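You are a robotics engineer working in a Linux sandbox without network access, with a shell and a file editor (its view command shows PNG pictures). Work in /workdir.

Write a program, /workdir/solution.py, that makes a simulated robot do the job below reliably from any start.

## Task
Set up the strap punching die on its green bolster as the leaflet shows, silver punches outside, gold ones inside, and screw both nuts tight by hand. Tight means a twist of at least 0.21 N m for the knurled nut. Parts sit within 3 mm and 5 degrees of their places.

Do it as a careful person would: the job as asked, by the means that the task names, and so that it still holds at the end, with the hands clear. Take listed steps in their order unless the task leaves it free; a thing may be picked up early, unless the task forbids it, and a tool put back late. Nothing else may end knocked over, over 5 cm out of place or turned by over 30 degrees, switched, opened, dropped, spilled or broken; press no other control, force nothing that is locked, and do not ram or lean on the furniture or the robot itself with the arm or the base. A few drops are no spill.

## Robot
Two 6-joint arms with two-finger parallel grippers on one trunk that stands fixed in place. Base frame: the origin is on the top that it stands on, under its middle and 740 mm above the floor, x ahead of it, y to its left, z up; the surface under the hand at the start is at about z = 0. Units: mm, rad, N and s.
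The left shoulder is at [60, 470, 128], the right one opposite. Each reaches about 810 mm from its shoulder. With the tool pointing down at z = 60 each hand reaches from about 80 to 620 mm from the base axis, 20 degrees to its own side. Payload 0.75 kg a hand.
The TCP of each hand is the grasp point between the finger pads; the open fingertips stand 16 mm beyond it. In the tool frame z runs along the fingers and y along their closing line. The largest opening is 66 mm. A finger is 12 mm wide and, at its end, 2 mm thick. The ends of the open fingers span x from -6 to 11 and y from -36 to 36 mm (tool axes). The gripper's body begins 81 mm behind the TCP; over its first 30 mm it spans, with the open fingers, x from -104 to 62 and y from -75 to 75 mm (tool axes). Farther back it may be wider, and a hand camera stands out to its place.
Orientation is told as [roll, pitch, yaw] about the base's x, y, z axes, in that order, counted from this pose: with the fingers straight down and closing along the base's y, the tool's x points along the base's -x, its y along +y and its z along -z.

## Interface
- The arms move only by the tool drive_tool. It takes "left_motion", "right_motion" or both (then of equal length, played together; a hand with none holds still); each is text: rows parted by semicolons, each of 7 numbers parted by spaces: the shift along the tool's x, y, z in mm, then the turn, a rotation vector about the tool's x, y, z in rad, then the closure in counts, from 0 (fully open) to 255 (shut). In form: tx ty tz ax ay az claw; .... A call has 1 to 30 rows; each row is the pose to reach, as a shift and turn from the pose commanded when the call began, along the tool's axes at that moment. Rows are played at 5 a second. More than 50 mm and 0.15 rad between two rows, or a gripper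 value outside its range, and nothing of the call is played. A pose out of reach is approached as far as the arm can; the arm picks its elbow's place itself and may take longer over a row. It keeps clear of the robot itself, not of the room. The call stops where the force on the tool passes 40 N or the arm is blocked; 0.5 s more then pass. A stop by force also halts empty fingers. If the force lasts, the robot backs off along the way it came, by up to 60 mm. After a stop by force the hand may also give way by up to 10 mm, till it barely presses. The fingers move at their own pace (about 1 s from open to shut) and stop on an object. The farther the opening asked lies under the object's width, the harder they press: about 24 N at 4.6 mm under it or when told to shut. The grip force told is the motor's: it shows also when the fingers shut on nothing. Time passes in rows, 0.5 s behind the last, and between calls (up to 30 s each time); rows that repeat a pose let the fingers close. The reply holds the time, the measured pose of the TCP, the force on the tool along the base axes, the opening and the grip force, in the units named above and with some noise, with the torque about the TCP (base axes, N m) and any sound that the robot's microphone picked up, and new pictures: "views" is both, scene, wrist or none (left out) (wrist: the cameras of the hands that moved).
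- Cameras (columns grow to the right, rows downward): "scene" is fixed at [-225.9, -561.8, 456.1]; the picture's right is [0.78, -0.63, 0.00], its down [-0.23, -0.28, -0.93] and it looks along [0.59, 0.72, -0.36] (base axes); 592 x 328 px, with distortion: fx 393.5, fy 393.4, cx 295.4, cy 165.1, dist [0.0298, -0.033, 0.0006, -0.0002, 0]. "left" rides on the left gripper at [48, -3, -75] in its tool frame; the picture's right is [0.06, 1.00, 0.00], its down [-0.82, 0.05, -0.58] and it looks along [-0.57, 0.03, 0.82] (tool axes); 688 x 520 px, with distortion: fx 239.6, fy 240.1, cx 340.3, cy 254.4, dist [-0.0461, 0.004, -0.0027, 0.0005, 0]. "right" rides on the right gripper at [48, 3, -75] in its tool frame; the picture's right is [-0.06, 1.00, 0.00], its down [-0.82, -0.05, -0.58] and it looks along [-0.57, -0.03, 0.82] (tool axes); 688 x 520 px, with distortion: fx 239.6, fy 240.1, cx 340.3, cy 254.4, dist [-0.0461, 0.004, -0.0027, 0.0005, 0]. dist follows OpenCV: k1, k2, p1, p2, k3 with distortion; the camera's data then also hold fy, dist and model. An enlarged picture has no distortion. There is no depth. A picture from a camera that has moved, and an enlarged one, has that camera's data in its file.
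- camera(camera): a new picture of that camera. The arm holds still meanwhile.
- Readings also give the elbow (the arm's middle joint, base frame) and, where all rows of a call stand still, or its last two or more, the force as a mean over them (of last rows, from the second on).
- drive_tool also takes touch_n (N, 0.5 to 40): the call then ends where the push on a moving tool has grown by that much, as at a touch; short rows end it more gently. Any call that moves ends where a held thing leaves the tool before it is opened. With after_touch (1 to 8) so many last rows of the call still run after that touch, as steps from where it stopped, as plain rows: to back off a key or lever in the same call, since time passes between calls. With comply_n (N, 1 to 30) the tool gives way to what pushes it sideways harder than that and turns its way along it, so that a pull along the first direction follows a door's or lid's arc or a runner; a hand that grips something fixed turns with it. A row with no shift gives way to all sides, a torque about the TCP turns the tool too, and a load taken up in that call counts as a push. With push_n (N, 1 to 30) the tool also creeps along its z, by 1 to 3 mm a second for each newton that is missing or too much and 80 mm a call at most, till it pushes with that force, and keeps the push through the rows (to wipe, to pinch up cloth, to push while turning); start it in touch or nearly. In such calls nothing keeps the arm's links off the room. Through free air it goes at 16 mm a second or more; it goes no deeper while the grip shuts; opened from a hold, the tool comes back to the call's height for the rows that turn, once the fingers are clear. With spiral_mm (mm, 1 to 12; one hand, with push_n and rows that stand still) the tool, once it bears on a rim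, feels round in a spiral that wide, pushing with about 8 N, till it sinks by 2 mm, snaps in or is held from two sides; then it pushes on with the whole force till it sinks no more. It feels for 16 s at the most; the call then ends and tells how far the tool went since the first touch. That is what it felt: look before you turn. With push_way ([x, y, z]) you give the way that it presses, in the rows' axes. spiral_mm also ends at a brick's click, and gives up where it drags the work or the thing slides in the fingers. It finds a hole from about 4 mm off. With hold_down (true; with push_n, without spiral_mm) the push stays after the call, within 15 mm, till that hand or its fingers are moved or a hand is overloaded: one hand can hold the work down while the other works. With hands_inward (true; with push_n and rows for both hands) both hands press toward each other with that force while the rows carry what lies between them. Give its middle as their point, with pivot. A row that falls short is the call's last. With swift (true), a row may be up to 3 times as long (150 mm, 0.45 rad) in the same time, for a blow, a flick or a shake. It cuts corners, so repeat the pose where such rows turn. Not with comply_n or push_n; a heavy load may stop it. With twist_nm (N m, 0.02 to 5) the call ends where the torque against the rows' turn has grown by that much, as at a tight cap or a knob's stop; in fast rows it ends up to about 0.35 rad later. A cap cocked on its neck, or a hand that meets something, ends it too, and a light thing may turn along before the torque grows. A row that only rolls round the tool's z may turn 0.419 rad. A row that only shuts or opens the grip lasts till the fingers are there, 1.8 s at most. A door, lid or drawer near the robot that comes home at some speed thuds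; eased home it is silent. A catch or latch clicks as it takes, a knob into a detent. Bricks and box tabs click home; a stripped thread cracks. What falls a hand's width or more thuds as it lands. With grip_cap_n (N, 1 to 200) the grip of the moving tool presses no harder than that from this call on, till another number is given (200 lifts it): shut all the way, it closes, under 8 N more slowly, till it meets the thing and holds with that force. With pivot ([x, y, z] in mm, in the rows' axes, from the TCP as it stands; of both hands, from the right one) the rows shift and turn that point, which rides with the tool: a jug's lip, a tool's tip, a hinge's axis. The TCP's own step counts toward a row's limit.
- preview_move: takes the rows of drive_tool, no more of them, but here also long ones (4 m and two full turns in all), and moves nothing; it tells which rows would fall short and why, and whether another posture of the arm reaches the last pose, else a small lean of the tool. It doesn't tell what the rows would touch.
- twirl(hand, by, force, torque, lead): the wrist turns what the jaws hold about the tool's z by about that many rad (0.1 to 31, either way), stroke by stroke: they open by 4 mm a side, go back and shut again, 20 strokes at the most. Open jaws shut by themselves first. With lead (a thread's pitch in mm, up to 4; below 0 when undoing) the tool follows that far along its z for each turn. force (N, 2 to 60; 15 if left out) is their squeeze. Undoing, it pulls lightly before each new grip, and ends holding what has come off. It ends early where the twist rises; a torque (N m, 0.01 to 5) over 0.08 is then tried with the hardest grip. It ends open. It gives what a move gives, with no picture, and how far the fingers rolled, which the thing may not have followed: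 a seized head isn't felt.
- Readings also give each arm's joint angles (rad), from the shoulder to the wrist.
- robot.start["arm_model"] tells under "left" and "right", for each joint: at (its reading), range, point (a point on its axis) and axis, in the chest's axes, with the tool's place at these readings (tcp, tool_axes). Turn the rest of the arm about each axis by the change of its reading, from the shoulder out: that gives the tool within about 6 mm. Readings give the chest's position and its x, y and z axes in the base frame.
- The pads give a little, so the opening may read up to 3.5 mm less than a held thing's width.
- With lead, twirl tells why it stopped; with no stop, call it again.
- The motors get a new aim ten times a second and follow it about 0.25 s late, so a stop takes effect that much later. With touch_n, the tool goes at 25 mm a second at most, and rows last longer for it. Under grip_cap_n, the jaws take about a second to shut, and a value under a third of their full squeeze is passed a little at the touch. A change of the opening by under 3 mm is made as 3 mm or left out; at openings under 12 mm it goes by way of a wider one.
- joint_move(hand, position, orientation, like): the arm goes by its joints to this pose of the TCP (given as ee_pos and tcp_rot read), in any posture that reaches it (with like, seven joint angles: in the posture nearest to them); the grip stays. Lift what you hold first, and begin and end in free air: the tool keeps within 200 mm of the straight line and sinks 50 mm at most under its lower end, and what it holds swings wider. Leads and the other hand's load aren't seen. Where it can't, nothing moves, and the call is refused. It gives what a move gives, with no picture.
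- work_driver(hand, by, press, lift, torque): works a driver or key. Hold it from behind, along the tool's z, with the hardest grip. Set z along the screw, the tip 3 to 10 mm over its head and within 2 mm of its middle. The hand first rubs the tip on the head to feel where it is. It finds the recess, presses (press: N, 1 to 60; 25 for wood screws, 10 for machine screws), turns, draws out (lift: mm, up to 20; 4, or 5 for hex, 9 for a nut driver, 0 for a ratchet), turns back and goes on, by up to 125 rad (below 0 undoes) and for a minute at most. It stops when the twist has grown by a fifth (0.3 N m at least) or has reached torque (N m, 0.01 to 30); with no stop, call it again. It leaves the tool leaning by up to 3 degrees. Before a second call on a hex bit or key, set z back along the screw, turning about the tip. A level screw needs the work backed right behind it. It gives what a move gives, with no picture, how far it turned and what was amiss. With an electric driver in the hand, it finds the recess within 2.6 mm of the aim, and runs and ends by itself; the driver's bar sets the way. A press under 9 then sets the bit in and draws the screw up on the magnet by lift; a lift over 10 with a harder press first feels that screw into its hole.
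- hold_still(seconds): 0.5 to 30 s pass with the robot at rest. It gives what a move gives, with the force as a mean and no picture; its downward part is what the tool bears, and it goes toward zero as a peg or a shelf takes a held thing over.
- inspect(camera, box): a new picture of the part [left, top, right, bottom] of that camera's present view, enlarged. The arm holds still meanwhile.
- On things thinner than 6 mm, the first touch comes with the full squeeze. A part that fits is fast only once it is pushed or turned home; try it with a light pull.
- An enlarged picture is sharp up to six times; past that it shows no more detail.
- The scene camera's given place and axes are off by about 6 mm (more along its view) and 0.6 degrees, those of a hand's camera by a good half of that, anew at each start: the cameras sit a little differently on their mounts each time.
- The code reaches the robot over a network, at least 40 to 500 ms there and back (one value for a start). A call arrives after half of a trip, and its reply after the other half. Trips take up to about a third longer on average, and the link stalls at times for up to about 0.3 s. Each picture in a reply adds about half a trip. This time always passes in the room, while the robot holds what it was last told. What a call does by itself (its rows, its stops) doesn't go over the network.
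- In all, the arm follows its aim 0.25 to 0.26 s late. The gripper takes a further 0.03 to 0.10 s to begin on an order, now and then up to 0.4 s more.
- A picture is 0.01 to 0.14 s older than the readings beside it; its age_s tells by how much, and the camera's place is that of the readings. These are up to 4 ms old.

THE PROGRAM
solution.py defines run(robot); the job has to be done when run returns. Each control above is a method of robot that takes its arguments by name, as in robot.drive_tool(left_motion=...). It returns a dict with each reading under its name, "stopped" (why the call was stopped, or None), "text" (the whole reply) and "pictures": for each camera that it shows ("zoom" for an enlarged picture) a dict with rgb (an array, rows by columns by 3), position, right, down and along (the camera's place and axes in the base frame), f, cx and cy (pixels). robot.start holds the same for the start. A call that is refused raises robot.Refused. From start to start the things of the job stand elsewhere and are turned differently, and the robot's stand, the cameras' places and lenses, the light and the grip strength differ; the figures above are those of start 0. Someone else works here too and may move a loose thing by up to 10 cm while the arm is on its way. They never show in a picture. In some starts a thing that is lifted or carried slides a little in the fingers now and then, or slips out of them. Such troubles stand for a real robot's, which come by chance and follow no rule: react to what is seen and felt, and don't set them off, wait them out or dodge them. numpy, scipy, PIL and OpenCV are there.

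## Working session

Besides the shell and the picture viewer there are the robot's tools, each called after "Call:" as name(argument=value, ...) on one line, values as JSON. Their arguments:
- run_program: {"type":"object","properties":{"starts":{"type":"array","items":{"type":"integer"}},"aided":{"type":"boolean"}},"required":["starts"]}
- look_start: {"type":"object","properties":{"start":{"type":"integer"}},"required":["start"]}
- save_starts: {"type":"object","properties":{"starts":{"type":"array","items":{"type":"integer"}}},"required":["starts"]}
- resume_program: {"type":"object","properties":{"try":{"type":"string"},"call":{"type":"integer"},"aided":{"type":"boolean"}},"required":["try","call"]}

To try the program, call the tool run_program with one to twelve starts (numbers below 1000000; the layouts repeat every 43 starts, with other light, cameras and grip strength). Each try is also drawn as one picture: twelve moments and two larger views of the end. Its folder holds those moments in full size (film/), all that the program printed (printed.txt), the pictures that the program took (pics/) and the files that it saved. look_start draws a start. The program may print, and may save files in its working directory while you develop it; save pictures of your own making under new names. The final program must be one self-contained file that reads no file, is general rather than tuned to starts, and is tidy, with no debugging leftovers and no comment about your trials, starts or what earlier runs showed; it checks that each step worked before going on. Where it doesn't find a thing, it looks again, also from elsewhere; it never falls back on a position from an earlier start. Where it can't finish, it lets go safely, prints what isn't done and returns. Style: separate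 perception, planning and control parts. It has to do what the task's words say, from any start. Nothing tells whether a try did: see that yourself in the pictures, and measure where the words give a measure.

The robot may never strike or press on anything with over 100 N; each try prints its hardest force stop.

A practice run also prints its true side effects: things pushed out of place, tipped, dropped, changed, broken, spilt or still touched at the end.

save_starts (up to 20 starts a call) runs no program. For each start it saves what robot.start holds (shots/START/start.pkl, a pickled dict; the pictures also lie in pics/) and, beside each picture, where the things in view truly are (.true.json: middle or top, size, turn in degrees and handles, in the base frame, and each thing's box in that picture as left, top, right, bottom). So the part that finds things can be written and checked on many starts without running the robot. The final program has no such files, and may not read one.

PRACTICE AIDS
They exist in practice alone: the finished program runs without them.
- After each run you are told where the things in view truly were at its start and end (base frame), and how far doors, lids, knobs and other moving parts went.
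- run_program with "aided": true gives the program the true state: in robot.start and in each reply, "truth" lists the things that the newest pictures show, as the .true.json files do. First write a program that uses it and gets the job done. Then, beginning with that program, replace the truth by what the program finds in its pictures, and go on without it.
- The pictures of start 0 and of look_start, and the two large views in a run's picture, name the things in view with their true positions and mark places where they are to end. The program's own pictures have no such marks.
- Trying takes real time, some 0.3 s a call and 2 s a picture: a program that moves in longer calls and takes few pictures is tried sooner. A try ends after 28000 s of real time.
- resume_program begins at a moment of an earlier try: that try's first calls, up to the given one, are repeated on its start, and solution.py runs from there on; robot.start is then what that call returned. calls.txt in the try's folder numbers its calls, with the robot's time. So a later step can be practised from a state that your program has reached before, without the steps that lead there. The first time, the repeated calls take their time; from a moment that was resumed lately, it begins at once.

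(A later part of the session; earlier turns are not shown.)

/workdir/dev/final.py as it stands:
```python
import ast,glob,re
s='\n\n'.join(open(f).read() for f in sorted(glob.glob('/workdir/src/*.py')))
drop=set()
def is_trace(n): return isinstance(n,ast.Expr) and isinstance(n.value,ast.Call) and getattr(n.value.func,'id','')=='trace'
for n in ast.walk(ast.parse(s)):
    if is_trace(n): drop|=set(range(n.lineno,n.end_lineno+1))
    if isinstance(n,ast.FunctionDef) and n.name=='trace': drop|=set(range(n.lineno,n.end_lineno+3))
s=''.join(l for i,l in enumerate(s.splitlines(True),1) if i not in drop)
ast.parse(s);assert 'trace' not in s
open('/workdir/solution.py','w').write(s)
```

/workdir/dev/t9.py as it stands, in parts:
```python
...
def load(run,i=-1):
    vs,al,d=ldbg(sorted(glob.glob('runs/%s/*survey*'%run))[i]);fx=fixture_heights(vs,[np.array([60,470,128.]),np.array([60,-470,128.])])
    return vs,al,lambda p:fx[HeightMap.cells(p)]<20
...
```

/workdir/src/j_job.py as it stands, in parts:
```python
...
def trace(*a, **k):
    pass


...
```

```bash
cd /workdir && python3 - <<'E'
import glob,re,json,numpy as np
for f in sorted(glob.glob('runs/0[12]*/trace.txt')):
    v=[np.array(m.split(),float) for m in re.findall(r' seat off=\[(.*?)\]',open(f).read())]
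    if v:
        n=np.linalg.norm(np.array(v)[:,:2],axis=1)
        if n.max()>3.5: print(f,len(v),n.max().round(1))
names=set()
for f in glob.glob('shots/[0-5]/pics/*.true.json'):
    d=json.load(open(f))
    for t in (d if isinstance(d,list) else next(v for v in d.values() if isinstance(v,list))): names.add(t['name'])
print(names)
E
python3 dev/sum.py 018_start21 | cut -c1-250 | sed -n 3,9p; cat src/d_colour.py | sed -n 91,314p
```

```text
runs/017_start6/trace.txt 115 4.6
{'knurled nut', 'striker bar', 'punch stand', 'guide plate', 'cutting pad', 'spacer bush', 'wide hole punch', 'die spring', 'fine hole punch', 'gauge peg'}
15 t113 pad l,0 c0.15 p7p7p6h9h9Lh9Lh9Lh9 d4.2 H2/20 ck0.76(-0.6,0.5,-0.9)
37 t186 peg r,0 c0.94 p6p6p6h9 [44:DROP at [ 385. -153.  122.]] S X0.64@315,-265,52/0.0 X0.05@348,27,44/0.0 X0.03@352,-52,37/0.0 X0.03@348,-329,52/0.0 X0.42@417,-144,8/90. {315,-265,45 423,-140,8}
79 t395 peg r,0 c0.95 p6p6p6h9h9Lh9 d3.3 H3/15 ck0.67(0.4,0.6,0.0)
95 t436 peg r,0 c5.79 tilt[90. 90.] p5p0 [98:gauge peg is not where it was] S X0.06@354,23,37/0.0 X0.06@352,-323,52/0.0 X0.43@395,-121,8/90. {357,-50,23 401,-118,8}
128 t578 peg r,0 c36.7 tilt[90. 90.] p4p5p5h8h8
136 t611 peg r,35 c0.47 tilt[90.  0.] p5p5p5h8h8Lh7Lh7 d6.2 H2/14
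153 t660 peg r,0 c2.45 p6p6p6h9h9Lh9Lh9Lh9 d4.4 H1/28 ck0.65(0.5,0.5,0.2)
def plan_matches(views, kind, count, x_range=TABLE_X, y_range=TABLE_Y, base=0.0, is_free=None):
    """Level poses at which a patch of the kind's colour and plan shows, the best first, with their scores."""
    body = kind.body
    cell = 1.5 if kind is NUT else 2.0 if kind.is_round else 3.0
    size = np.ceil((np.hypot(body.half_x + abs(body.x), body.half_y) + 20) / cell) * cell
    height = body.top if kind in (NUT, BOLSTER) else (body.bottom + body.top) / 2
    grid = table_grid(np.add(x_range, (-size, size)), np.add(y_range, (-size, size)), base + height, cell)
    colour, seen = colour_plan(views, kind.colour, grid)
    patch = table_grid((-size, size + cell / 2), (-size, size + cell / 2), 0, cell)

    def share(values, mask):
        mask = mask.astype(np.float32) / mask.sum()
        part = cv2.filter2D(seen, -1, mask)
        return cv2.filter2D(values, -1, mask) / np.maximum(part, 1e-3), part

    scores, yaws = [], [0.0] if kind.is_round else np.radians(np.arange(-90, 90, 4))
    for yaw in yaws:
        local = apply(flat(0, 0, -yaw), patch)
        distance = body.plan_distance(local)
        holes = np.zeros(distance.shape, bool)
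        for hole in kind.holes:
            holes |= (hole.plan_distance(local) < -1) & (hole.bottom == 0)
        gap = 3 + 0.2 * (body.top - body.bottom)
        inside, visible = share(colour, (distance < -1) & ~holes)
        score = inside - share(colour, holes if kind is NUT else (distance > gap) & (distance < gap + 8))[0]
        if kind is NUT:
            score = 1.5 * score * share(colour_plan(views, "plain", grid)[0], distance < -1)[0] ** 2
        scores.append(score * ramp(visible, 0.3, 0.9))
    best, which, matches = np.max(scores, 0), np.argmax(scores, 0), []
    if is_free:
        best *= is_free(grid)
    border = int(size / cell)
    best[:border], best[-border:], best[:, :border], best[:, -border:] = 0, 0, 0, 0
    for _ in range(count):
        index = np.unravel_index(np.argmax(best), best.shape)
        if best[index] < 0.2:
            break
        frame = flat(*grid[index][:2], yaws[which[index]], base)
        matches.append((float(best[index]), frame))
        best[body.plan_distance(apply(inv(frame), grid)) < body.half_x] = 0
    return matches


def best_views(views, thing, count):
    """The views that show most of a thing, the nearest first."""
    points = apply(thing.pose, thing.kind.body.outline(thing.kind.body.top)[0])
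    worth = [view.shows(points).mean() ** 3 * view.focal[0] / norm(view.camera[:3, 3] - points.mean(0)) ** 2
             for view in views]
    return [views[i] for i in np.argsort(worth)[::-1][:count] if worth[i] > 0.25 * max(worth) > 0]


def find_things(views, kind, count, known, is_free):
    """Upright things of a kind that show on the table by colour, plan and edges, the surest first.

    A nut has no colour of its own, so more places are tried for it and its edges alone decide.
    """
    found = []
    for score, frame in plan_matches(views, kind, count + (14 if kind is NUT else 5), is_free=is_free):
        thing = Thing(kind, frame)
        if any(overlap(thing, other) for other in known):
            continue
        fits = [fit_thing(view, thing, level_spread(thing, 2.5, 0.035), known) for view in best_views(views, thing, 3)]
        if fits:
            thing.pose = max(fits, key=lambda fit: fit.found).pose
            support, clarity = np.mean([(fit.support, fit.clarity) for fit in fits], 0)
            found.append((1.5 * clarity if kind is NUT else np.sqrt(min(score, 0.8) / 0.8) * support, thing))
    found.sort(key=lambda pair: -pair[0])
    trace("found", kind=kind.name, scores=[(round(float(score), 2), *map(int, thing.position[:2])) for score, thing in found[:count + 2]])
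    return [thing for score, thing in found[:count] if score > 0.53]


def axis_points(thing):
    return apply(thing.pose, np.linspace(0, EZ * thing.kind.body.top, 12))


def overlap(thing, other):
    """Whether another's body holds a thing's middle, or any of the axis of a pin or of a thing on its side."""
    is_pin = thing.kind.has_shank
    local = apply(inv(other.pose), axis_points(thing)[1:-1] if is_pin or is_on_side(thing.pose) else thing.middle)
    in_hole = is_pin & np.any([hole.contains(local, 0.5) for hole in other.kind.holes], 0)
    return bool(np.any(other.kind.body.contains(local, 2 if is_on_side(thing.pose) else 0.5) & ~in_hole))


def body_colour(views, thing, colour):
    """How much of a colour a thing's body shows, glare left aside."""
    total = weight = 0.0
    for view in views:
        points = apply(thing.pose, surface_points(thing.kind.body, 2.0)[None] * (0.6, 0.6, 1))
        pixels = view.project(points)
        usable = view.shows(points) * (1 - 0.99 * view.colours.share("glare", pixels))
        total += np.sum(usable * view.colours.share(colour, pixels))
        weight += usable.sum()
    return total / (weight + 1e-6)


def colour_match(views, thing):
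    """From 0 to 1; bare steel mirrors what is round it and only has to be not gold."""
    if thing.kind in (SILVER_PUNCH, NUT):
        return ramp(body_colour(views, thing, "gold"), 0.6, 0.2)
    return ramp(body_colour(views, thing, "plain" if thing.kind is PAD else thing.kind.colour), 0.2, 0.6)


def least_clarity(kind):
    """How plainly a part's edges have to show for it to count as being there."""
    return {PAD: 0.42, PLATE: 0.5, GOLD_PUNCH: 0.22, SILVER_PUNCH: 0.22}.get(kind, 0.3)


def sure_clarity(kind):
    """How plainly a part that is sought has to show for the search to end."""
    return 0.6 if kind in (PAD, PLATE) else 0.42


def stand_contents(views, stand, kinds):
    """Deals the wanted pegs and punches to the stand's holes by the colour and shape of the heads that show."""
    def support(near, thing):
        fits = [fit_thing(view, thing, level_spread(stand, 1.5), [stand]) for view in near]
        return sum(fit.support for fit in fits) / max(len(fits), 1)

    things, scores = [], []
    for x, y in STAND_HOLES:
        options = {kind: Thing(kind, stand.pose @ flat(x, y, 0, depth_in_stand(kind))) for kind in (PEG, *PUNCHES)}
        near = best_views(views, options[GOLD_PUNCH], 4)
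        shapes = {kind: support(near, thing) for kind, thing in options.items()}
        empty = support(near, Thing(EMPTY_HOLE, stand.pose @ flat(x, y)))
        trace("slot", empty=empty, shapes=np.array(list(shapes.values())), gold=colour_match(near, options[GOLD_PUNCH]), at=options[PEG].position)
        if max(shapes.values()) > max(empty - 0.15, 0.4):
            things.append([options[kind] for kind in kinds])
            scores.append([shapes[kind] + colour_match(near, options[kind]) for kind in kinds])
    dealt = linear_sum_assignment(np.reshape(scores, (len(things), len(kinds))), maximize=True)
    return [things[hole][column] for hole, column in zip(*dealt)]


def take_inventory(views, wanted, known, is_free):
    """Finds the stand with what hangs in it, and the wanted parts that stand upright on the table."""
    found = [Thing(STAND, block.pose) for block in find_things(views, replace(STAND, holes=()), 1, known, is_free)]
    if found:
        found += stand_contents(views, found[0], [kind for kind in wanted if kind.has_shank])
    for kind in (PLATE, PAD, BAR, SPRING, BUSH, NUT):
        if kind in wanted:
            found += find_things(views, kind, wanted.count(kind), known + found, is_free)
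    return found


def stray_places(views, kind, known, is_free):
    """Spots on the table or on top of other things where a patch of a part's size and colour shows."""
    if not kind.is_round:
        return [frame for _, frame in plan_matches(views, kind, 4, is_free=is_free)]
    height = tipped(kind, np.pi / 2)[2, 3]
    on_side = Kind(kind.name, "steel" if kind is NUT else kind.colour,
                   (rod(2 * kind.body.radius, height - 5, height + 5),))
    tops = [thing for thing in known if not thing.kind.is_round]

    def over(thing, points):
        return thing.kind.body.plan_distance(apply(inv(thing.pose), points)) < 0

    def on_table(points):
        return is_free(points) & ~np.any([over(top, points) for top in tops], 0)

    matches = []
    for shape in (kind, on_side):
        matches += plan_matches(views, shape, 8, is_free=on_table)
        for top in tops:
            corners = thing_points(top, 10.0)
            x_range, y_range, _ = zip(corners.min(0), corners.max(0))
            matches += plan_matches(views, shape, 6 if top.kind is STAND else 2, x_range, y_range,
                                    top.position[2] + top.kind.body.top, functools.partial(over, top))
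    places = []
    for _, frame in sorted(matches, key=lambda match: -match[0]):
        if all(norm(frame[:3, 3] - place[:3, 3]) > 6 for place in places):
            places.append(frame)
    return places


def clarity_in(views, thing, others):
    """How plainly a thing's edges show in the views that should show it best."""
    fits = [fit_thing(view, thing, level_spread(thing, 1.2, 0.03, 1), others) for view in best_views(views, thing, 3)]
    return sum(fit.clarity for fit in fits) / max(len(fits), 1)


def best_guess(views, kind, guesses, others):
    """The part in the guessed pose that fits the views best, and how plainly it shows."""
    def fitted(guess):
        thing = Thing(kind, guess)
        spread = level_spread(thing, 3, 0.15) if kind.is_round else level_spread(thing, 4, 0.04, 4, 0.04)
        return [fit_thing(view, thing, spread, others) for view in best_views(views, thing, 1)]

    fits = sorted((fit for guess in guesses for fit in fitted(guess)), key=lambda fit: -fit.clarity)
    parts = [Thing(kind, fit.pose) for fit in fits]
    parts = [part for part in parts if not any(overlap(part, other) for other in others)][:3 + len(fits) // 10]
    return max(((clarity_in(views, part, others) * (0.4 + 0.6 * colour_match(views, part)), part) for part in parts),
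               key=lambda pair: pair[0], default=(0.0, None))


def stray_leads(views, first_views, kind, known, is_free):
    """Places where a part may have come to lie, each as the poses that it may have; what is new there comes first."""
    finds = []
    for place in stray_places(views, kind, known, is_free):
        guesses = [place @ resting for resting in resting_poses(kind)]
        clarity, part = best_guess(views, kind, guesses, known)
        if clarity > 0.18:
            finds.append((clarity - 0.8 * clarity_in(first_views, part, known), part, guesses))
            trace("lead", clarity=float(clarity), new=float(finds[-1][0]), at=part.middle.round(), tilt=np.degrees(tilt_of(part.pose)))
    leads = {}
    for _, part, guesses in sorted(finds, key=lambda find: -find[0]):
        first = next((other for other in leads if norm(other.middle - part.middle) < 30), part)
        leads.setdefault(first, []).extend([part.pose, *guesses])
    return list(leads.values())


def distinct(finds):
    """Of (clarity, part) pairs, the plainest first, those whose parts are not just a plainer one found again."""
    kept = []
    for clarity, part in sorted(finds, key=lambda find: -find[0]):
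        axis = axis_points(part)
        if not any(solid.contains(apply(inv(other.pose), axis), 1).any()
                   for _, other in kept for solid in other.kind.solids):
            kept.append((clarity, part))
    return kept


def poses_like(part):
    """A part's pose, and the other ways that it might rest in the same place."""
    place = flat(*part.middle[:2], yaw_of(part.pose), thing_points(part, 4.0)[:, 2].min())
    return [part.pose] + [place @ resting for resting in resting_poses(part.kind)]
```

```bash
cd /workdir && cp -r src keep/src_027 && python3 dev/final.py && python3 -c "import solution" && awk 'length>120' solution.py | wc -l && wc -l solution.py && md5sum solution.py && cp solution.py keep/final_027.py
```

```text
Traceback (most recent call last):
  File "/workdir/dev/final.py", line 9, in <module>
    ast.parse(s);assert 'trace' not in s
                        ^^^^^^^^^^^^^^^^
AssertionError
```

Call:
run_program(starts=[40,41,42,59,60,61])

```text
start 40: the program ran to its end; ended at 610 s after 311 calls; force stops 0; side effects: none; picture: runs/027_start40/film.png
truly, at the start (base frame, mm): cutting pad middle [66.0, 126.0, 6.0], turned 64.0 degrees; guide plate middle [413.0, 122.0, 6.0], turned -84.0 degrees; striker bar middle [420.0, -265.0, 5.0], turned 85.0 degrees; wide hole punch middle [331.0, -205.0, 34.0], turned -94.0 degrees; fine hole punch middle [328.0, -249.0, 34.0], turned -94.0 degrees; fine hole punch middle [281.0, -202.0, 34.0], turned -94.0 degrees; wide hole punch middle [276.0, -290.0, 34.0], turned -94.0 degrees; gauge peg middle [278.0, -246.0, 45.0], turned -94.0 degrees; spacer bush middle [229.0, -49.0, 8.0], turned -4.0 degrees; die spring middle [477.0, 117.0, 20.0], turned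 15.0 degrees; gauge peg middle [326.0, -293.0, 45.0], turned -94.0 degrees; spacer bush middle [317.0, 348.0, 8.0], turned -180.0 degrees; die spring middle [371.0, 319.0, 20.0], turned -144.0 degrees; knurled nut middle [110.0, -12.0, 8.0], turned 7.0 degrees; punch stand middle [303.0, -247.0, 22.0], turned -94.0 degrees; leaflet middle [617.0, 18.0, 133.0], turned -90.0 degrees
truly, at the end (base frame, mm): cutting pad middle [66.0, 126.0, 6.0], turned 64.0 degrees; guide plate middle [413.0, 122.0, 6.0], turned -84.0 degrees; striker bar middle [420.0, -265.0, 5.0], turned 85.0 degrees; wide hole punch middle [331.0, -205.0, 34.0], turned -94.0 degrees; fine hole punch middle [328.0, -249.0, 34.0], turned -94.0 degrees; fine hole punch middle [281.0, -202.0, 34.0], turned -94.0 degrees; wide hole punch middle [276.0, -290.0, 34.0], turned -94.0 degrees; gauge peg middle [278.0, -246.0, 45.0], turned -94.0 degrees; spacer bush middle [229.0, -49.0, 8.0], turned -4.0 degrees; die spring middle [477.0, 117.0, 20.0], turned 15.0 degrees; gauge peg middle [326.0, -293.0, 45.0], turned -94.0 degrees; spacer bush middle [317.0, 348.0, 8.0], turned -180.0 degrees; die spring middle [371.0, 319.0, 20.0], turned -144.0 degrees; knurled nut middle [110.0, -12.0, 8.0], turned 7.0 degrees; knurled nut middle [150.0, -121.0, 8.0], turned 108.0 degrees; slotted loop middle [260.0, -420.0, 24.0], turned -1.0 degrees
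Setback: the right arm did not arrive: it fell short
Setback: the left arm did not arrive: it fell short
Setback: no gauge peg was found
Setback: no gauge peg was found
Setback: no gauge peg was found
Setback: no gauge peg was found
Traceback (most recent call last):
  File "solution.py", line 2424, in run
    for step in j.scene.steps[:3]: j.complete(step)
                                   ~~~~~~~~~~^^^^^^
  File "solution.py", line 2339, in complete
    raise Setback(f"the {step[0].kind.name} could not be fitted")
<run_path>.Setback: the gauge peg could not be fitted

start 41: the program ran to its end; ended at 601 s after 300 calls; force stops 0; side effects: none; picture: runs/027_start41/film.png
truly, at the start (base frame, mm): cutting pad middle [157.0, 27.0, 6.0], turned -176.0 degrees; guide plate middle [434.0, 151.0, 6.0], turned -89.0 degrees; striker bar middle [479.0, -113.0, 5.0], turned -90.0 degrees; wide hole punch middle [390.0, -181.0, 34.0], turned -70.0 degrees; fine hole punch middle [405.0, -223.0, 34.0], turned -70.0 degrees; fine hole punch middle [343.0, -198.0, 34.0], turned -70.0 degrees; wide hole punch middle [374.0, -281.0, 34.0], turned -70.0 degrees; gauge peg middle [358.0, -240.0, 45.0], turned -70.0 degrees; spacer bush middle [161.0, 204.0, 8.0], turned 65.0 degrees; die spring middle [307.0, 231.0, 20.0], turned 144.0 degrees; gauge peg middle [421.0, -264.0, 45.0], turned -70.0 degrees; spacer bush middle [233.0, 354.0, 8.0], turned -35.0 degrees; die spring middle [345.0, 142.0, 20.0], turned -151.0 degrees; knurled nut middle [239.0, -105.0, 8.0], turned 171.0 degrees; knurled nut middle [159.0, -286.0, 8.0], turned -57.0 degrees; punch stand middle [382.0, -231.0, 22.0], turned -70.0 degrees
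truly, at the end (base frame, mm): cutting pad middle [157.0, 27.0, 6.0], turned -176.0 degrees; guide plate middle [434.0, 151.0, 6.0], turned -89.0 degrees; striker bar middle [479.0, -113.0, 5.0], turned -90.0 degrees; wide hole punch middle [390.0, -181.0, 34.0], turned -70.0 degrees; fine hole punch middle [405.0, -223.0, 34.0], turned -70.0 degrees; fine hole punch middle [343.0, -198.0, 34.0], turned -70.0 degrees; wide hole punch middle [374.0, -281.0, 34.0], turned -70.0 degrees; gauge peg middle [358.0, -240.0, 45.0], turned -70.0 degrees; spacer bush middle [161.0, 204.0, 8.0], turned 65.0 degrees; die spring middle [307.0, 231.0, 20.0], turned 144.0 degrees; gauge peg middle [421.0, -264.0, 45.0], turned -70.0 degrees; spacer bush middle [233.0, 354.0, 8.0], turned -35.0 degrees; die spring middle [345.0, 142.0, 20.0], turned -151.0 degrees; knurled nut middle [239.0, -105.0, 8.0], turned 171.0 degrees; knurled nut middle [159.0, -286.0, 8.0], turned -57.0 degrees; slotted loop middle [260.0, -420.0, 24.0], turned -1.0 degrees
Setback: the right arm did not arrive: it fell short
Setback: the left arm did not arrive: it fell short
Setback: no gauge peg was found
Setback: no gauge peg was found
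Setback: no gauge peg was found
Setback: no gauge peg was found
Traceback (most recent call last):
  File "solution.py", line 2424, in run
    for step in j.scene.steps[:3]: j.complete(step)
                                   ~~~~~~~~~~^^^^^^
  File "solution.py", line 2339, in complete
    raise Setback(f"the {step[0].kind.name} could not be fitted")
<run_path>.Setback: the gauge peg could not be fitted

start 42: the program ran to its end; ended at 632 s after 328 calls; force stops 0; side effects: none; picture: runs/027_start42/film.png
truly, at the start (base frame, mm): cutting pad middle [171.0, 18.0, 6.0], turned -31.0 degrees; guide plate middle [407.0, 349.0, 6.0], turned -154.0 degrees; striker bar middle [437.0, -136.0, 5.0], turned -88.0 degrees; wide hole punch middle [352.0, -134.0, 34.0], turned -86.0 degrees; fine hole punch middle [356.0, -178.0, 34.0], turned -86.0 degrees; fine hole punch middle [302.0, -138.0, 34.0], turned -86.0 degrees; wide hole punch middle [309.0, -226.0, 34.0], turned -86.0 degrees; gauge peg middle [306.0, -182.0, 45.0], turned -86.0 degrees; spacer bush middle [419.0, 254.0, 8.0], turned -81.0 degrees; die spring middle [136.0, 243.0, 20.0], turned 92.0 degrees; gauge peg middle [359.0, -222.0, 45.0], turned -86.0 degrees; spacer bush middle [245.0, -85.0, 8.0], turned -157.0 degrees; die spring middle [221.0, 157.0, 20.0], turned -53.0 degrees; knurled nut middle [135.0, -113.0, 8.0], turned -34.0 degrees; knurled nut middle [177.0, -177.0, 8.0], turned 67.0 degrees; punch stand middle [331.0, -180.0, 22.0], turned -86.0 degrees
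truly, at the end (base frame, mm): cutting pad middle [171.0, 18.0, 6.0], turned -31.0 degrees; guide plate middle [407.0, 349.0, 6.0], turned -154.0 degrees; striker bar middle [437.0, -136.0, 5.0], turned -88.0 degrees; wide hole punch middle [352.0, -134.0, 34.0], turned -86.0 degrees; fine hole punch middle [356.0, -178.0, 34.0], turned -86.0 degrees; fine hole punch middle [302.0, -138.0, 34.0], turned -86.0 degrees; wide hole punch middle [309.0, -226.0, 34.0], turned -86.0 degrees; gauge peg middle [306.0, -182.0, 45.0], turned -86.0 degrees; spacer bush middle [419.0, 254.0, 8.0], turned -81.0 degrees; die spring middle [136.0, 243.0, 20.0], turned 92.0 degrees; gauge peg middle [359.0, -222.0, 45.0], turned -86.0 degrees; spacer bush middle [245.0, -85.0, 8.0], turned -157.0 degrees; die spring middle [221.0, 157.0, 20.0], turned -53.0 degrees; knurled nut middle [135.0, -113.0, 8.0], turned -34.0 degrees; knurled nut middle [177.0, -177.0, 8.0], turned 67.0 degrees; slotted loop middle [260.0, -430.0, 24.0], turned 1.0 degrees
Setback: the right arm did not arrive: it fell short
Setback: the left arm did not arrive: it fell short
Setback: no gauge peg was found
Setback: no gauge peg was found
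Setback: no gauge peg was found
Setback: no gauge peg was found
Traceback (most recent call last):
  File "solution.py", line 2424, in run
    for step in j.scene.steps[:3]: j.complete(step)
                                   ~~~~~~~~~~^^^^^^
  File "solution.py", line 2339, in complete
    raise Setback(f"the {step[0].kind.name} could not be fitted")
<run_path>.Setback: the gauge peg could not be fitted

start 59: the program ran to its end; ended at 447 s after 230 calls; force stops 0; side effects: none; picture: runs/027_start59/film.png
truly, at the start (base frame, mm): cutting pad middle [144.0, -101.0, 6.0], turned 95.0 degrees; guide plate middle [447.0, 5.0, 6.0], turned -106.0 degrees; striker bar middle [455.0, -267.0, 5.0], turned 86.0 degrees; wide hole punch middle [375.0, -288.0, 34.0], turned -93.0 degrees; fine hole punch middle [373.0, -332.0, 34.0], turned -93.0 degrees; fine hole punch middle [325.0, -285.0, 34.0], turned -93.0 degrees; wide hole punch middle [321.0, -373.0, 34.0], turned -93.0 degrees; gauge peg middle [323.0, -329.0, 45.0], turned -93.0 degrees; spacer bush middle [213.0, 207.0, 8.0], turned -146.0 degrees; die spring middle [394.0, 224.0, 20.0], turned 173.0 degrees; gauge peg middle [370.0, -375.0, 45.0], turned -93.0 degrees; spacer bush middle [277.0, 89.0, 8.0], turned 37.0 degrees; die spring middle [349.0, 150.0, 20.0], turned 169.0 degrees; knurled nut middle [245.0, -129.0, 8.0], turned 72.0 degrees; knurled nut middle [167.0, -377.0, 8.0], turned 58.0 degrees; punch stand middle [348.0, -330.0, 22.0], turned -93.0 degrees
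truly, at the end (base frame, mm): cutting pad middle [144.0, -101.0, 6.0], turned 95.0 degrees; guide plate middle [447.0, 5.0, 6.0], turned -106.0 degrees; striker bar middle [455.0, -267.0, 5.0], turned 86.0 degrees; wide hole punch middle [375.0, -288.0, 34.0], turned -93.0 degrees; fine hole punch middle [373.0, -332.0, 34.0], turned -93.0 degrees; fine hole punch middle [325.0, -285.0, 34.0], turned -93.0 degrees; wide hole punch middle [321.0, -373.0, 34.0], turned -93.0 degrees; gauge peg middle [323.0, -329.0, 45.0], turned -93.0 degrees; spacer bush middle [213.0, 207.0, 8.0], turned -146.0 degrees; die spring middle [394.0, 224.0, 20.0], turned 173.0 degrees; gauge peg middle [370.0, -375.0, 45.0], turned -93.0 degrees; spacer bush middle [277.0, 89.0, 8.0], turned 37.0 degrees; die spring middle [349.0, 150.0, 20.0], turned 169.0 degrees; knurled nut middle [245.0, -129.0, 8.0], turned 72.0 degrees; knurled nut middle [167.0, -377.0, 8.0], turned 58.0 degrees; slotted loop middle [260.0, -520.0, 24.0], turned -1.0 degrees
Setback: the right arm did not arrive: it fell short
Setback: the left arm did not arrive: it fell short
Setback: no gauge peg was found
Setback: no gauge peg was found
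Setback: no gauge peg was found
Setback: no gauge peg was found
Traceback (most recent call last):
  File "solution.py", line 2424, in run
    for step in j.scene.steps[:3]: j.complete(step)
                                   ~~~~~~~~~~^^^^^^
  File "solution.py", line 2339, in complete
    raise Setback(f"the {step[0].kind.name} could not be fitted")
<run_path>.Setback: the gauge peg could not be fitted

start 60: the program ran to its end; ended at 481 s after 247 calls; force stops 0; side effects: none; picture: runs/027_start60/film.png
truly, at the start (base frame, mm): cutting pad middle [167.0, 216.0, 6.0], turned 29.0 degrees; guide plate middle [431.0, 157.0, 6.0], turned -99.0 degrees; striker bar middle [451.0, -116.0, 5.0], turned -101.0 degrees; wide hole punch middle [350.0, -228.0, 34.0], turned -80.0 degrees; fine hole punch middle [358.0, -272.0, 34.0], turned -80.0 degrees; fine hole punch middle [301.0, -237.0, 34.0], turned -80.0 degrees; wide hole punch middle [316.0, -324.0, 34.0], turned -80.0 degrees; gauge peg middle [308.0, -280.0, 45.0], turned -80.0 degrees; spacer bush middle [350.0, 307.0, 8.0], turned 9.0 degrees; die spring middle [192.0, -76.0, 20.0], turned 136.0 degrees; gauge peg middle [365.0, -315.0, 45.0], turned -80.0 degrees; spacer bush middle [204.0, -3.0, 8.0], turned -11.0 degrees; die spring middle [293.0, 183.0, 20.0], turned -126.0 degrees; knurled nut middle [235.0, -128.0, 8.0], turned -6.0 degrees; knurled nut middle [224.0, -199.0, 8.0], turned -97.0 degrees; punch stand middle [333.0, -276.0, 22.0], turned -80.0 degrees
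truly, at the end (base frame, mm): cutting pad middle [167.0, 216.0, 6.0], turned 29.0 degrees; guide plate middle [431.0, 157.0, 6.0], turned -99.0 degrees; striker bar middle [451.0, -116.0, 5.0], turned -101.0 degrees; wide hole punch middle [350.0, -228.0, 34.0], turned -80.0 degrees; fine hole punch middle [358.0, -272.0, 34.0], turned -80.0 degrees; fine hole punch middle [301.0, -237.0, 34.0], turned -80.0 degrees; wide hole punch middle [316.0, -324.0, 34.0], turned -80.0 degrees; gauge peg middle [308.0, -280.0, 45.0], turned -80.0 degrees; spacer bush middle [350.0, 307.0, 8.0], turned 9.0 degrees; die spring middle [192.0, -76.0, 20.0], turned 136.0 degrees; gauge peg middle [365.0, -315.0, 45.0], turned -80.0 degrees; spacer bush middle [204.0, -3.0, 8.0], turned -11.0 degrees; die spring middle [293.0, 183.0, 20.0], turned -126.0 degrees; knurled nut middle [235.0, -128.0, 8.0], turned -6.0 degrees; knurled nut middle [224.0, -199.0, 8.0], turned -97.0 degrees; slotted loop middle [350.0, -480.0, 24.0], turned -1.0 degrees
Setback: the right arm did not arrive: it fell short
Setback: the left arm did not arrive: it fell short
Setback: no gauge peg was found
Setback: no gauge peg was found
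Setback: no gauge peg was found
Setback: no gauge peg was found
Traceback (most recent call last):
  File "solution.py", line 2424, in run
    for step in j.scene.steps[:3]: j.complete(step)
                                   ~~~~~~~~~~^^^^^^
  File "solution.py", line 2339, in complete
    raise Setback(f"the {step[0].kind.name} could not be fitted")
<run_path>.Setback: the gauge peg could not be fitted

start 61: the program ran to its end; ended at 829 s after 401 calls; force stops 0; side effects: none; picture: runs/027_start61/film.png
truly, at the start (base frame, mm): cutting pad middle [191.0, -2.0, 6.0], turned -154.0 degrees; guide plate middle [274.0, 366.0, 6.0], turned -154.0 degrees; striker bar middle [405.0, -154.0, 5.0], turned -90.0 degrees; wide hole punch middle [356.0, -161.0, 34.0], turned -89.0 degrees; fine hole punch middle [356.0, -205.0, 34.0], turned -89.0 degrees; fine hole punch middle [306.0, -162.0, 34.0], turned -89.0 degrees; wide hole punch middle [307.0, -250.0, 34.0], turned -89.0 degrees; gauge peg middle [306.0, -206.0, 45.0], turned -89.0 degrees; spacer bush middle [167.0, 91.0, 8.0], turned -107.0 degrees; die spring middle [339.0, 201.0, 20.0], turned 102.0 degrees; gauge peg middle [357.0, -249.0, 45.0], turned -89.0 degrees; spacer bush middle [244.0, 202.0, 8.0], turned -61.0 degrees; die spring middle [450.0, 249.0, 20.0], turned 100.0 degrees; knurled nut middle [213.0, -138.0, 8.0], turned -136.0 degrees; knurled nut middle [199.0, -272.0, 8.0], turned -51.0 degrees; punch stand middle [331.0, -206.0, 22.0], turned -89.0 degrees
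truly, at the end (base frame, mm): cutting pad middle [191.0, -2.0, 6.0], turned -154.0 degrees; guide plate middle [274.0, 366.0, 6.0], turned -154.0 degrees; striker bar middle [405.0, -154.0, 5.0], turned -90.0 degrees; wide hole punch middle [353.0, -164.0, 34.0], turned -93.0 degrees; fine hole punch middle [350.0, -208.0, 34.0], turned -93.0 degrees; fine hole punch middle [303.0, -161.0, 34.0], turned -93.0 degrees; wide hole punch middle [298.0, -250.0, 34.0], turned -95.0 degrees; gauge peg middle [300.0, -205.0, 45.0], turned -93.0 degrees; spacer bush middle [167.0, 91.0, 8.0], turned -107.0 degrees; die spring middle [339.0, 201.0, 20.0], turned 102.0 degrees; gauge peg middle [347.0, -253.0, 45.0], turned -80.0 degrees; spacer bush middle [244.0, 202.0, 8.0], turned -61.0 degrees; die spring middle [450.0, 249.0, 20.0], turned 100.0 degrees; knurled nut middle [213.0, -138.0, 8.0], turned -136.0 degrees; knurled nut middle [199.0, -272.0, 8.0], turned -51.0 degrees; slotted loop middle [260.0, -480.0, 24.0], turned 1.0 degrees
Setback: the right arm did not arrive: it fell short
Setback: the left arm did not arrive: it fell short
Setback: no gauge peg was found
Setback: the fingers did not close on the gauge peg
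Setback: no gauge peg was found
Setback: no gauge peg was found
Traceback (most recent call last):
  File "solution.py", line 2424, in run
    for step in j.scene.steps[:3]: j.complete(step)
                                   ~~~~~~~~~~^^^^^^
  File "solution.py", line 2339, in complete
    raise Setback(f"the {step[0].kind.name} could not be fitted")
<run_path>.Setback: the gauge peg could not be fitted
```

```bash
cd /workdir && sed -i "s/assert 'trace' not in s/assert not re.search(r'\\\\btrace\\\\b',s)/" dev/final.py && python3 dev/final.py && python3 -c "import solution" && echo "long lines: $(awk 'length>120' solution.py | wc -l)" && wc -l solution.py && md5sum solution.py && cp solution.py keep/final_028.py && echo "file/dev refs: $(grep -cE 'open\(|pickle|restore|/workdir|DEV|truth' solution.py)"; grep -nE 'open\(|pickle|restore|/workdir|DEV|truth' solution.py; tail -12 solution.py; head -30 solution.py
```

```text
long lines: 0
2338 solution.py
fa7adff3389c69c1a54faf63a3c07d5e  solution.py
file/dev refs: 0
        try:
            self.scout.get_bearings()
            self.assemble()
            print("The die is set up and both nuts are tight.")
        except (Setback, ArithmeticError, ValueError) as trouble:
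            self.stand_down()
            undone = ", ".join(seat.kind.name for seat in self.scene.seats if seat.part is None)
            print(f"Stopped: {trouble}. Not done: {undone or 'taking the hand clear'}.")


def run(robot):
    Job(robot).run()
"""Sets up the strap punching die with two arms, guided by the hand cameras.

Sections: geometry, models of the things, perception, planning, control, the job.
Lengths are in mm and angles in rad; a pose is a 4 x 4 matrix.
"""
import copy
import functools
import itertools
from dataclasses import dataclass, replace

import cv2
import numpy as np
from numpy.linalg import inv, norm
from scipy.optimize import least_squares, linear_sum_assignment
from scipy.spatial.transform import Rotation

# ======================================================================================
# Geometry
# ======================================================================================

EX, EY, EZ = np.eye(3)
TOOL_DOWN = np.diag([-1.0, 1.0, -1.0])
HANDS = ("left", "right")


def pose(rotation=np.eye(3), position=(0, 0, 0)):
    result = np.eye(4)
    result[:3, :3], result[:3, 3] = rotation, position
    return result
```

Call:
run_program(starts=[83,84,85,80,96,97])

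```text
start 83: the program ran to its end; ended at 1283 s after 638 calls; force stops 0; side effects: none; picture: runs/028_start83/film.png
truly, at the start (base frame, mm): cutting pad middle [66.0, 126.0, 6.0], turned 64.0 degrees; guide plate middle [413.0, 122.0, 6.0], turned -84.0 degrees; striker bar middle [420.0, -265.0, 5.0], turned 85.0 degrees; wide hole punch middle [331.0, -205.0, 34.0], turned -94.0 degrees; fine hole punch middle [328.0, -249.0, 34.0], turned -94.0 degrees; fine hole punch middle [281.0, -202.0, 34.0], turned -94.0 degrees; wide hole punch middle [276.0, -290.0, 34.0], turned -94.0 degrees; gauge peg middle [278.0, -246.0, 45.0], turned -94.0 degrees; spacer bush middle [229.0, -49.0, 8.0], turned -4.0 degrees; die spring middle [477.0, 117.0, 20.0], turned 15.0 degrees; gauge peg middle [326.0, -293.0, 45.0], turned -94.0 degrees; spacer bush middle [317.0, 348.0, 8.0], turned -180.0 degrees; die spring middle [371.0, 319.0, 20.0], turned -144.0 degrees; knurled nut middle [110.0, -12.0, 8.0], turned 7.0 degrees; knurled nut middle [150.0, -121.0, 8.0], turned 108.0 degrees; punch stand middle [303.0, -247.0, 22.0], turned -94.0 degrees
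truly, at the end (base frame, mm): cutting pad middle [315.0, -10.0, 24.0], turned -90.0 degrees; guide plate middle [315.0, -10.0, 44.0], turned -90.0 degrees; striker bar middle [315.0, -11.0, 95.0], turned 90.0 degrees; wide hole punch middle [316.0, -57.0, 59.0], turned -45.0 degrees; fine hole punch middle [316.0, 7.0, 59.0], turned -72.0 degrees; fine hole punch middle [316.0, -26.0, 59.0], turned -75.0 degrees; wide hole punch middle [316.0, 39.0, 59.0], turned -58.0 degrees; gauge peg middle [357.0, -50.0, 23.0], turned -135.0 degrees; spacer bush middle [315.0, -98.0, 30.0], turned 100.0 degrees; die spring middle [315.0, -98.0, 70.0], turned -20.0 degrees; gauge peg middle [357.0, 30.0, 23.0], turned 30.0 degrees; spacer bush middle [315.0, 78.0, 30.0], turned 128.0 degrees; die spring middle [314.0, 78.0, 70.0], turned 173.0 degrees; knurled nut middle [315.0, 78.0, 107.0], turned -17.0 degrees; knurled nut middle [315.0, -98.0, 107.0], turned 65.0 degrees; slotted loop middle [260.0, -420.0, 24.0], turned -1.0 degrees
The die is set up and both nuts are tight.

start 84: the program ran to its end; ended at 1310 s after 734 calls; force stops 0; side effects: none; picture: runs/028_start84/film.png
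truly, at the start (base frame, mm): cutting pad middle [157.0, 27.0, 6.0], turned -176.0 degrees; guide plate middle [434.0, 151.0, 6.0], turned -89.0 degrees; striker bar middle [479.0, -113.0, 5.0], turned -90.0 degrees; wide hole punch middle [390.0, -181.0, 34.0], turned -70.0 degrees; fine hole punch middle [405.0, -223.0, 34.0], turned -70.0 degrees; fine hole punch middle [343.0, -198.0, 34.0], turned -70.0 degrees; wide hole punch middle [374.0, -281.0, 34.0], turned -70.0 degrees; gauge peg middle [358.0, -240.0, 45.0], turned -70.0 degrees; spacer bush middle [161.0, 204.0, 8.0], turned 65.0 degrees; die spring middle [307.0, 231.0, 20.0], turned 144.0 degrees; gauge peg middle [421.0, -264.0, 45.0], turned -70.0 degrees; spacer bush middle [233.0, 354.0, 8.0], turned -35.0 degrees; die spring middle [345.0, 142.0, 20.0], turned -151.0 degrees; knurled nut middle [239.0, -105.0, 8.0], turned 171.0 degrees; knurled nut middle [159.0, -286.0, 8.0], turned -57.0 degrees; punch stand middle [382.0, -231.0, 22.0], turned -70.0 degrees
truly, at the end (base frame, mm): cutting pad middle [315.0, -10.0, 24.0], turned -90.0 degrees; guide plate middle [315.0, -11.0, 44.0], turned -90.0 degrees; striker bar middle [315.0, -11.0, 95.0], turned -90.0 degrees; wide hole punch middle [315.0, -59.0, 59.0], turned -30.0 degrees; fine hole punch middle [315.0, -26.0, 59.0], turned -89.0 degrees; fine hole punch middle [314.0, 5.0, 59.0], turned -47.0 degrees; wide hole punch middle [315.0, 38.0, 59.0], turned -30.0 degrees; gauge peg middle [357.0, 30.0, 23.0], turned 30.0 degrees; spacer bush middle [315.0, -98.0, 30.0], turned 79.0 degrees; die spring middle [316.0, 77.0, 70.0], turned 129.0 degrees; gauge peg middle [357.0, -50.0, 23.0], turned 74.0 degrees; die spring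 middle [315.0, -99.0, 70.0], turned -140.0 degrees; knurled nut middle [315.0, 78.0, 107.0], turned -124.0 degrees; knurled nut middle [315.0, -98.0, 107.0], turned -42.0 degrees; slotted loop middle [260.0, -420.0, 24.0], turned -1.0 degrees; slotted loop middle [260.0, -480.0, 24.0], turned 1.0 degrees
Setback: no spacer bush was found
Setback: no spacer bush was found
The die is set up and both nuts are tight.

start 85: the program ran to its end; ended at 1236 s after 711 calls; force stops 0; side effects: none; picture: runs/028_start85/film.png
truly, at the start (base frame, mm): cutting pad middle [171.0, 18.0, 6.0], turned -31.0 degrees; guide plate middle [407.0, 350.0, 6.0], turned -154.0 degrees; striker bar middle [437.0, -136.0, 5.0], turned -88.0 degrees; wide hole punch middle [352.0, -134.0, 34.0], turned -85.0 degrees; fine hole punch middle [356.0, -178.0, 34.0], turned -85.0 degrees; fine hole punch middle [302.0, -138.0, 34.0], turned -85.0 degrees; wide hole punch middle [309.0, -226.0, 34.0], turned -85.0 degrees; gauge peg middle [306.0, -182.0, 45.0], turned -85.0 degrees; spacer bush middle [419.0, 254.0, 8.0], turned -81.0 degrees; die spring middle [136.0, 243.0, 20.0], turned 92.0 degrees; gauge peg middle [359.0, -222.0, 45.0], turned -85.0 degrees; spacer bush middle [245.0, -85.0, 8.0], turned -157.0 degrees; die spring middle [221.0, 157.0, 20.0], turned -53.0 degrees; knurled nut middle [135.0, -113.0, 8.0], turned -34.0 degrees; knurled nut middle [177.0, -177.0, 8.0], turned 67.0 degrees; punch stand middle [331.0, -180.0, 22.0], turned -85.0 degrees
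truly, at the end (base frame, mm): cutting pad middle [314.0, 41.0, 24.0], turned -90.0 degrees; guide plate middle [315.0, 40.0, 44.0], turned 90.0 degrees; striker bar middle [315.0, 40.0, 95.0], turned -90.0 degrees; wide hole punch middle [315.0, 89.0, 59.0], turned -45.0 degrees; fine hole punch middle [315.0, 25.0, 59.0], turned -89.0 degrees; fine hole punch middle [315.0, 57.0, 59.0], turned -60.0 degrees; wide hole punch middle [315.0, -8.0, 59.0], turned -37.0 degrees; gauge peg middle [357.0, 0.0, 23.0], turned 61.0 degrees; die spring middle [315.0, -49.0, 70.0], turned 84.0 degrees; gauge peg middle [357.0, 80.0, 23.0], turned -122.0 degrees; spacer bush middle [315.0, -48.0, 30.0], turned -109.0 degrees; die spring middle [315.0, 128.0, 70.0], turned -52.0 degrees; knurled nut middle [315.0, 128.0, 107.0], turned -1.0 degrees; knurled nut middle [315.0, -48.0, 107.0], turned 40.0 degrees; slotted loop middle [260.0, -430.0, 24.0], turned 1.0 degrees; slotted loop middle [260.0, -490.0, 24.0], turned 0.0 degrees
Setback: the left arm did not arrive: stopped in row 6 (left hand): the held thing left the tool; the commanded pose is now the measured one
The die is set up and both nuts are tight.

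start 80: the program ran to its end; ended at 920 s after 533 calls; force stops 10, the hardest at 40 N; side effects: none; picture: runs/028_start80/film.png
truly, at the start (base frame, mm): cutting pad middle [191.0, 305.0, 6.0], turned -64.0 degrees; guide plate middle [429.0, 239.0, 6.0], turned 114.0 degrees; striker bar middle [188.0, -122.0, 5.0], turned 24.0 degrees; wide hole punch middle [422.0, 46.0, 34.0], turned -79.0 degrees; fine hole punch middle [431.0, 3.0, 34.0], turned -79.0 degrees; fine hole punch middle [373.0, 36.0, 34.0], turned -79.0 degrees; wide hole punch middle [391.0, -50.0, 34.0], turned -79.0 degrees; gauge peg middle [382.0, -7.0, 45.0], turned -79.0 degrees; spacer bush middle [294.0, 541.0, 8.0], turned -124.0 degrees; die spring middle [273.0, 388.0, 20.0], turned 118.0 degrees; gauge peg middle [440.0, -41.0, 45.0], turned -79.0 degrees; spacer bush middle [251.0, 163.0, 8.0], turned -77.0 degrees; die spring middle [355.0, 432.0, 20.0], turned 141.0 degrees; knurled nut middle [70.0, 138.0, 8.0], turned 11.0 degrees; knurled nut middle [129.0, -1.0, 8.0], turned -78.0 degrees; slotted loop middle [260.0, -340.0, 24.0], turned 0.0 degrees
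truly, at the end (base frame, mm): cutting pad middle [316.0, 189.0, 24.0], turned -90.0 degrees; guide plate middle [315.0, 190.0, 44.0], turned 90.0 degrees; striker bar middle [235.0, 0.0, 5.0], turned 135.0 degrees; wide hole punch middle [314.0, 238.0, 59.0], turned 57.0 degrees; fine hole punch middle [314.0, 206.0, 59.0], turned -107.0 degrees; fine hole punch middle [315.0, 174.0, 59.0], turned -90.0 degrees; wide hole punch middle [314.0, 142.0, 59.0], turned -98.0 degrees; spacer bush middle [315.0, 102.0, 30.0], turned -170.0 degrees; die spring middle [316.0, 278.0, 70.0], turned 58.0 degrees; gauge peg middle [357.0, 230.0, 23.0], turned 165.0 degrees; die spring middle [315.0, 103.0, 70.0], turned 97.0 degrees; knurled nut middle [70.0, 138.0, 8.0], turned 11.0 degrees; knurled nut middle [129.0, -1.0, 8.0], turned -78.0 degrees; slotted loop middle [260.0, -340.0, 24.0], turned 0.0 degrees; slotted loop middle [350.0, -340.0, 24.0], turned -2.0 degrees; slotted loop middle [260.0, -280.0, 24.0], turned 1.0 degrees
Setback: the left arm did not arrive: stopped in row 6 (left hand): the held thing left the tool; the commanded pose is now the measured one
Setback: the left arm did not arrive: stopped in row 7 (left hand): the held thing left the tool; the commanded pose is now the measured one
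Setback: the left arm did not arrive: stopped in row 3 (left hand): the force on the tool passed its limit at 40 N (the readings are from after the stop); the commanded pose is now the measured one
Setback: the left arm did not arrive: stopped in row 4 (left hand): the force on the tool passed its limit at 40 N (the readings are from after the stop); the commanded pose is now the measured one
Setback: the left arm did not arrive: stopped in row 5 (left hand): the force on the tool passed its limit at 40 N (the readings are from after the stop); the commanded pose is now the measured one
Setback: the left arm did not arrive: stopped in row 5 (left hand): the force on the tool passed its limit at 40 N (the readings are from after the stop); the commanded pose is now the measured one
Setback: the left arm did not arrive: stopped in row 6 (left hand): the force on the tool passed its limit at 40 N (the readings are from after the stop); the commanded pose is now the measured one
Setback: the left arm did not arrive: stopped in row 5 (left hand): the force on the tool passed its limit at 40 N (the readings are from after the stop); the commanded pose is now the measured one
Setback: the left arm did not arrive: stopped in row 6 (left hand): the force on the tool passed its limit at 40 N (the readings are from after the stop); the commanded pose is now the measured one
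Setback: the left arm did not arrive: stopped in row 5 (left hand): the force on the tool passed its limit at 40 N (the readings are from after the stop); the commanded pose is now the measured one
Setback: the left arm did not arrive: stopped in row 5 (left hand): the force on the tool passed its limit at 40 N (the readings are from after the stop); the commanded pose is now the measured one
Setback: the left arm did not arrive: stopped in row 4 (left hand): the force on the tool passed its limit at 40 N (the readings are from after the stop); the commanded pose is now the measured one
Stopped: the striker bar could not be fitted. Not done: striker bar, knurled nut, knurled nut.

start 96: the program ran to its end; ended at 1176 s after 636 calls; force stops 0; side effects: none; picture: runs/028_start96/film.png
truly, at the start (base frame, mm): cutting pad middle [376.0, 304.0, 6.0], turned -118.0 degrees; guide plate middle [443.0, 97.0, 6.0], turned -90.0 degrees; striker bar middle [419.0, -152.0, 5.0], turned -98.0 degrees; wide hole punch middle [308.0, -187.0, 34.0], turned -74.0 degrees; fine hole punch middle [320.0, -230.0, 34.0], turned -74.0 degrees; fine hole punch middle [260.0, -201.0, 34.0], turned -74.0 degrees; wide hole punch middle [283.0, -286.0, 34.0], turned -74.0 degrees; gauge peg middle [272.0, -243.0, 45.0], turned -74.0 degrees; spacer bush middle [316.0, 150.0, 8.0], turned -18.0 degrees; die spring middle [132.0, 120.0, 20.0], turned -141.0 degrees; gauge peg middle [332.0, -272.0, 45.0], turned -74.0 degrees; spacer bush middle [137.0, 68.0, 8.0], turned 61.0 degrees; die spring middle [169.0, -41.0, 20.0], turned -2.0 degrees; knurled nut middle [244.0, -110.0, 8.0], turned -173.0 degrees; knurled nut middle [125.0, -196.0, 8.0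], turned 27.0 degrees; punch stand middle [296.0, -237.0, 22.0], turned -74.0 degrees
truly, at the end (base frame, mm): cutting pad middle [315.0, -10.0, 24.0], turned 90.0 degrees; guide plate middle [315.0, -11.0, 44.0], turned -90.0 degrees; striker bar middle [315.0, -11.0, 95.0], turned -90.0 degrees; wide hole punch middle [315.0, 37.0, 59.0], turned -45.0 degrees; fine hole punch middle [315.0, -26.0, 59.0], turned -89.0 degrees; fine hole punch middle [315.0, 5.0, 59.0], turned -45.0 degrees; wide hole punch middle [315.0, -59.0, 59.0], turned -46.0 degrees; gauge peg middle [357.0, -50.0, 23.0], turned 60.0 degrees; spacer bush middle [315.0, 78.0, 30.0], turned 10.0 degrees; die spring middle [316.0, 78.0, 70.0], turned -128.0 degrees; gauge peg middle [357.0, 30.0, 23.0], turned 30.0 degrees; spacer bush middle [315.0, -98.0, 30.0], turned 56.0 degrees; die spring middle [316.0, -98.0, 70.0], turned -8.0 degrees; knurled nut middle [315.0, 78.0, 107.0], turned -121.0 degrees; knurled nut middle [315.0, -98.0, 107.0], turned 20.0 degrees; slotted loop middle [260.0, -420.0, 24.0], turned -1.0 degrees
The die is set up and both nuts are tight.

start 97: the program ran to its end; ended at 1321 s after 667 calls; force stops 0; side effects: none; picture: runs/028_start97/film.png
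truly, at the start (base frame, mm): cutting pad middle [209.0, 68.0, 6.0], turned -111.0 degrees; guide plate middle [458.0, 152.0, 6.0], turned -89.0 degrees; striker bar middle [477.0, -112.0, 5.0], turned -89.0 degrees; wide hole punch middle [370.0, -183.0, 34.0], turned -116.0 degrees; fine hole punch middle [351.0, -222.0, 34.0], turned -116.0 degrees; fine hole punch middle [325.0, -160.0, 34.0], turned -116.0 degrees; wide hole punch middle [286.0, -239.0, 34.0], turned -116.0 degrees; gauge peg middle [306.0, -200.0, 45.0], turned -116.0 degrees; spacer bush middle [328.0, 262.0, 8.0], turned -102.0 degrees; die spring middle [393.0, 60.0, 20.0], turned 129.0 degrees; gauge peg middle [331.0, -261.0, 45.0], turned -116.0 degrees; spacer bush middle [106.0, 128.0, 8.0], turned 155.0 degrees; die spring middle [298.0, 202.0, 20.0], turned -34.0 degrees; knurled nut middle [194.0, -82.0, 8.0], turned -147.0 degrees; knurled nut middle [80.0, -147.0, 8.0], turned 89.0 degrees; punch stand middle [328.0, -211.0, 22.0], turned -116.0 degrees
truly, at the end (base frame, mm): cutting pad middle [315.0, -10.0, 24.0], turned -90.0 degrees; guide plate middle [315.0, -10.0, 44.0], turned -90.0 degrees; striker bar middle [315.0, -10.0, 95.0], turned -90.0 degrees; wide hole punch middle [315.0, -58.0, 59.0], turned -106.0 degrees; fine hole punch middle [315.0, -26.0, 59.0], turned -89.0 degrees; fine hole punch middle [316.0, 6.0, 59.0], turned -135.0 degrees; wide hole punch middle [316.0, 38.0, 59.0], turned -92.0 degrees; gauge peg middle [357.0, 30.0, 23.0], turned 178.0 degrees; die spring middle [315.0, 78.0, 70.0], turned 69.0 degrees; gauge peg middle [357.0, -50.0, 23.0], turned 45.0 degrees; spacer bush middle [315.0, -98.0, 30.0], turned 127.0 degrees; die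 spring middle [316.0, -99.0, 70.0], turned -54.0 degrees; knurled nut middle [315.0, 78.0, 107.0], turned -124.0 degrees; knurled nut middle [315.0, -98.0, 107.0], turned 60.0 degrees; slotted loop middle [260.0, -420.0, 24.0], turned -1.0 degrees; slotted loop middle [260.0, -480.0, 24.0], turned 1.0 degrees
The die is set up and both nuts are tight.
```

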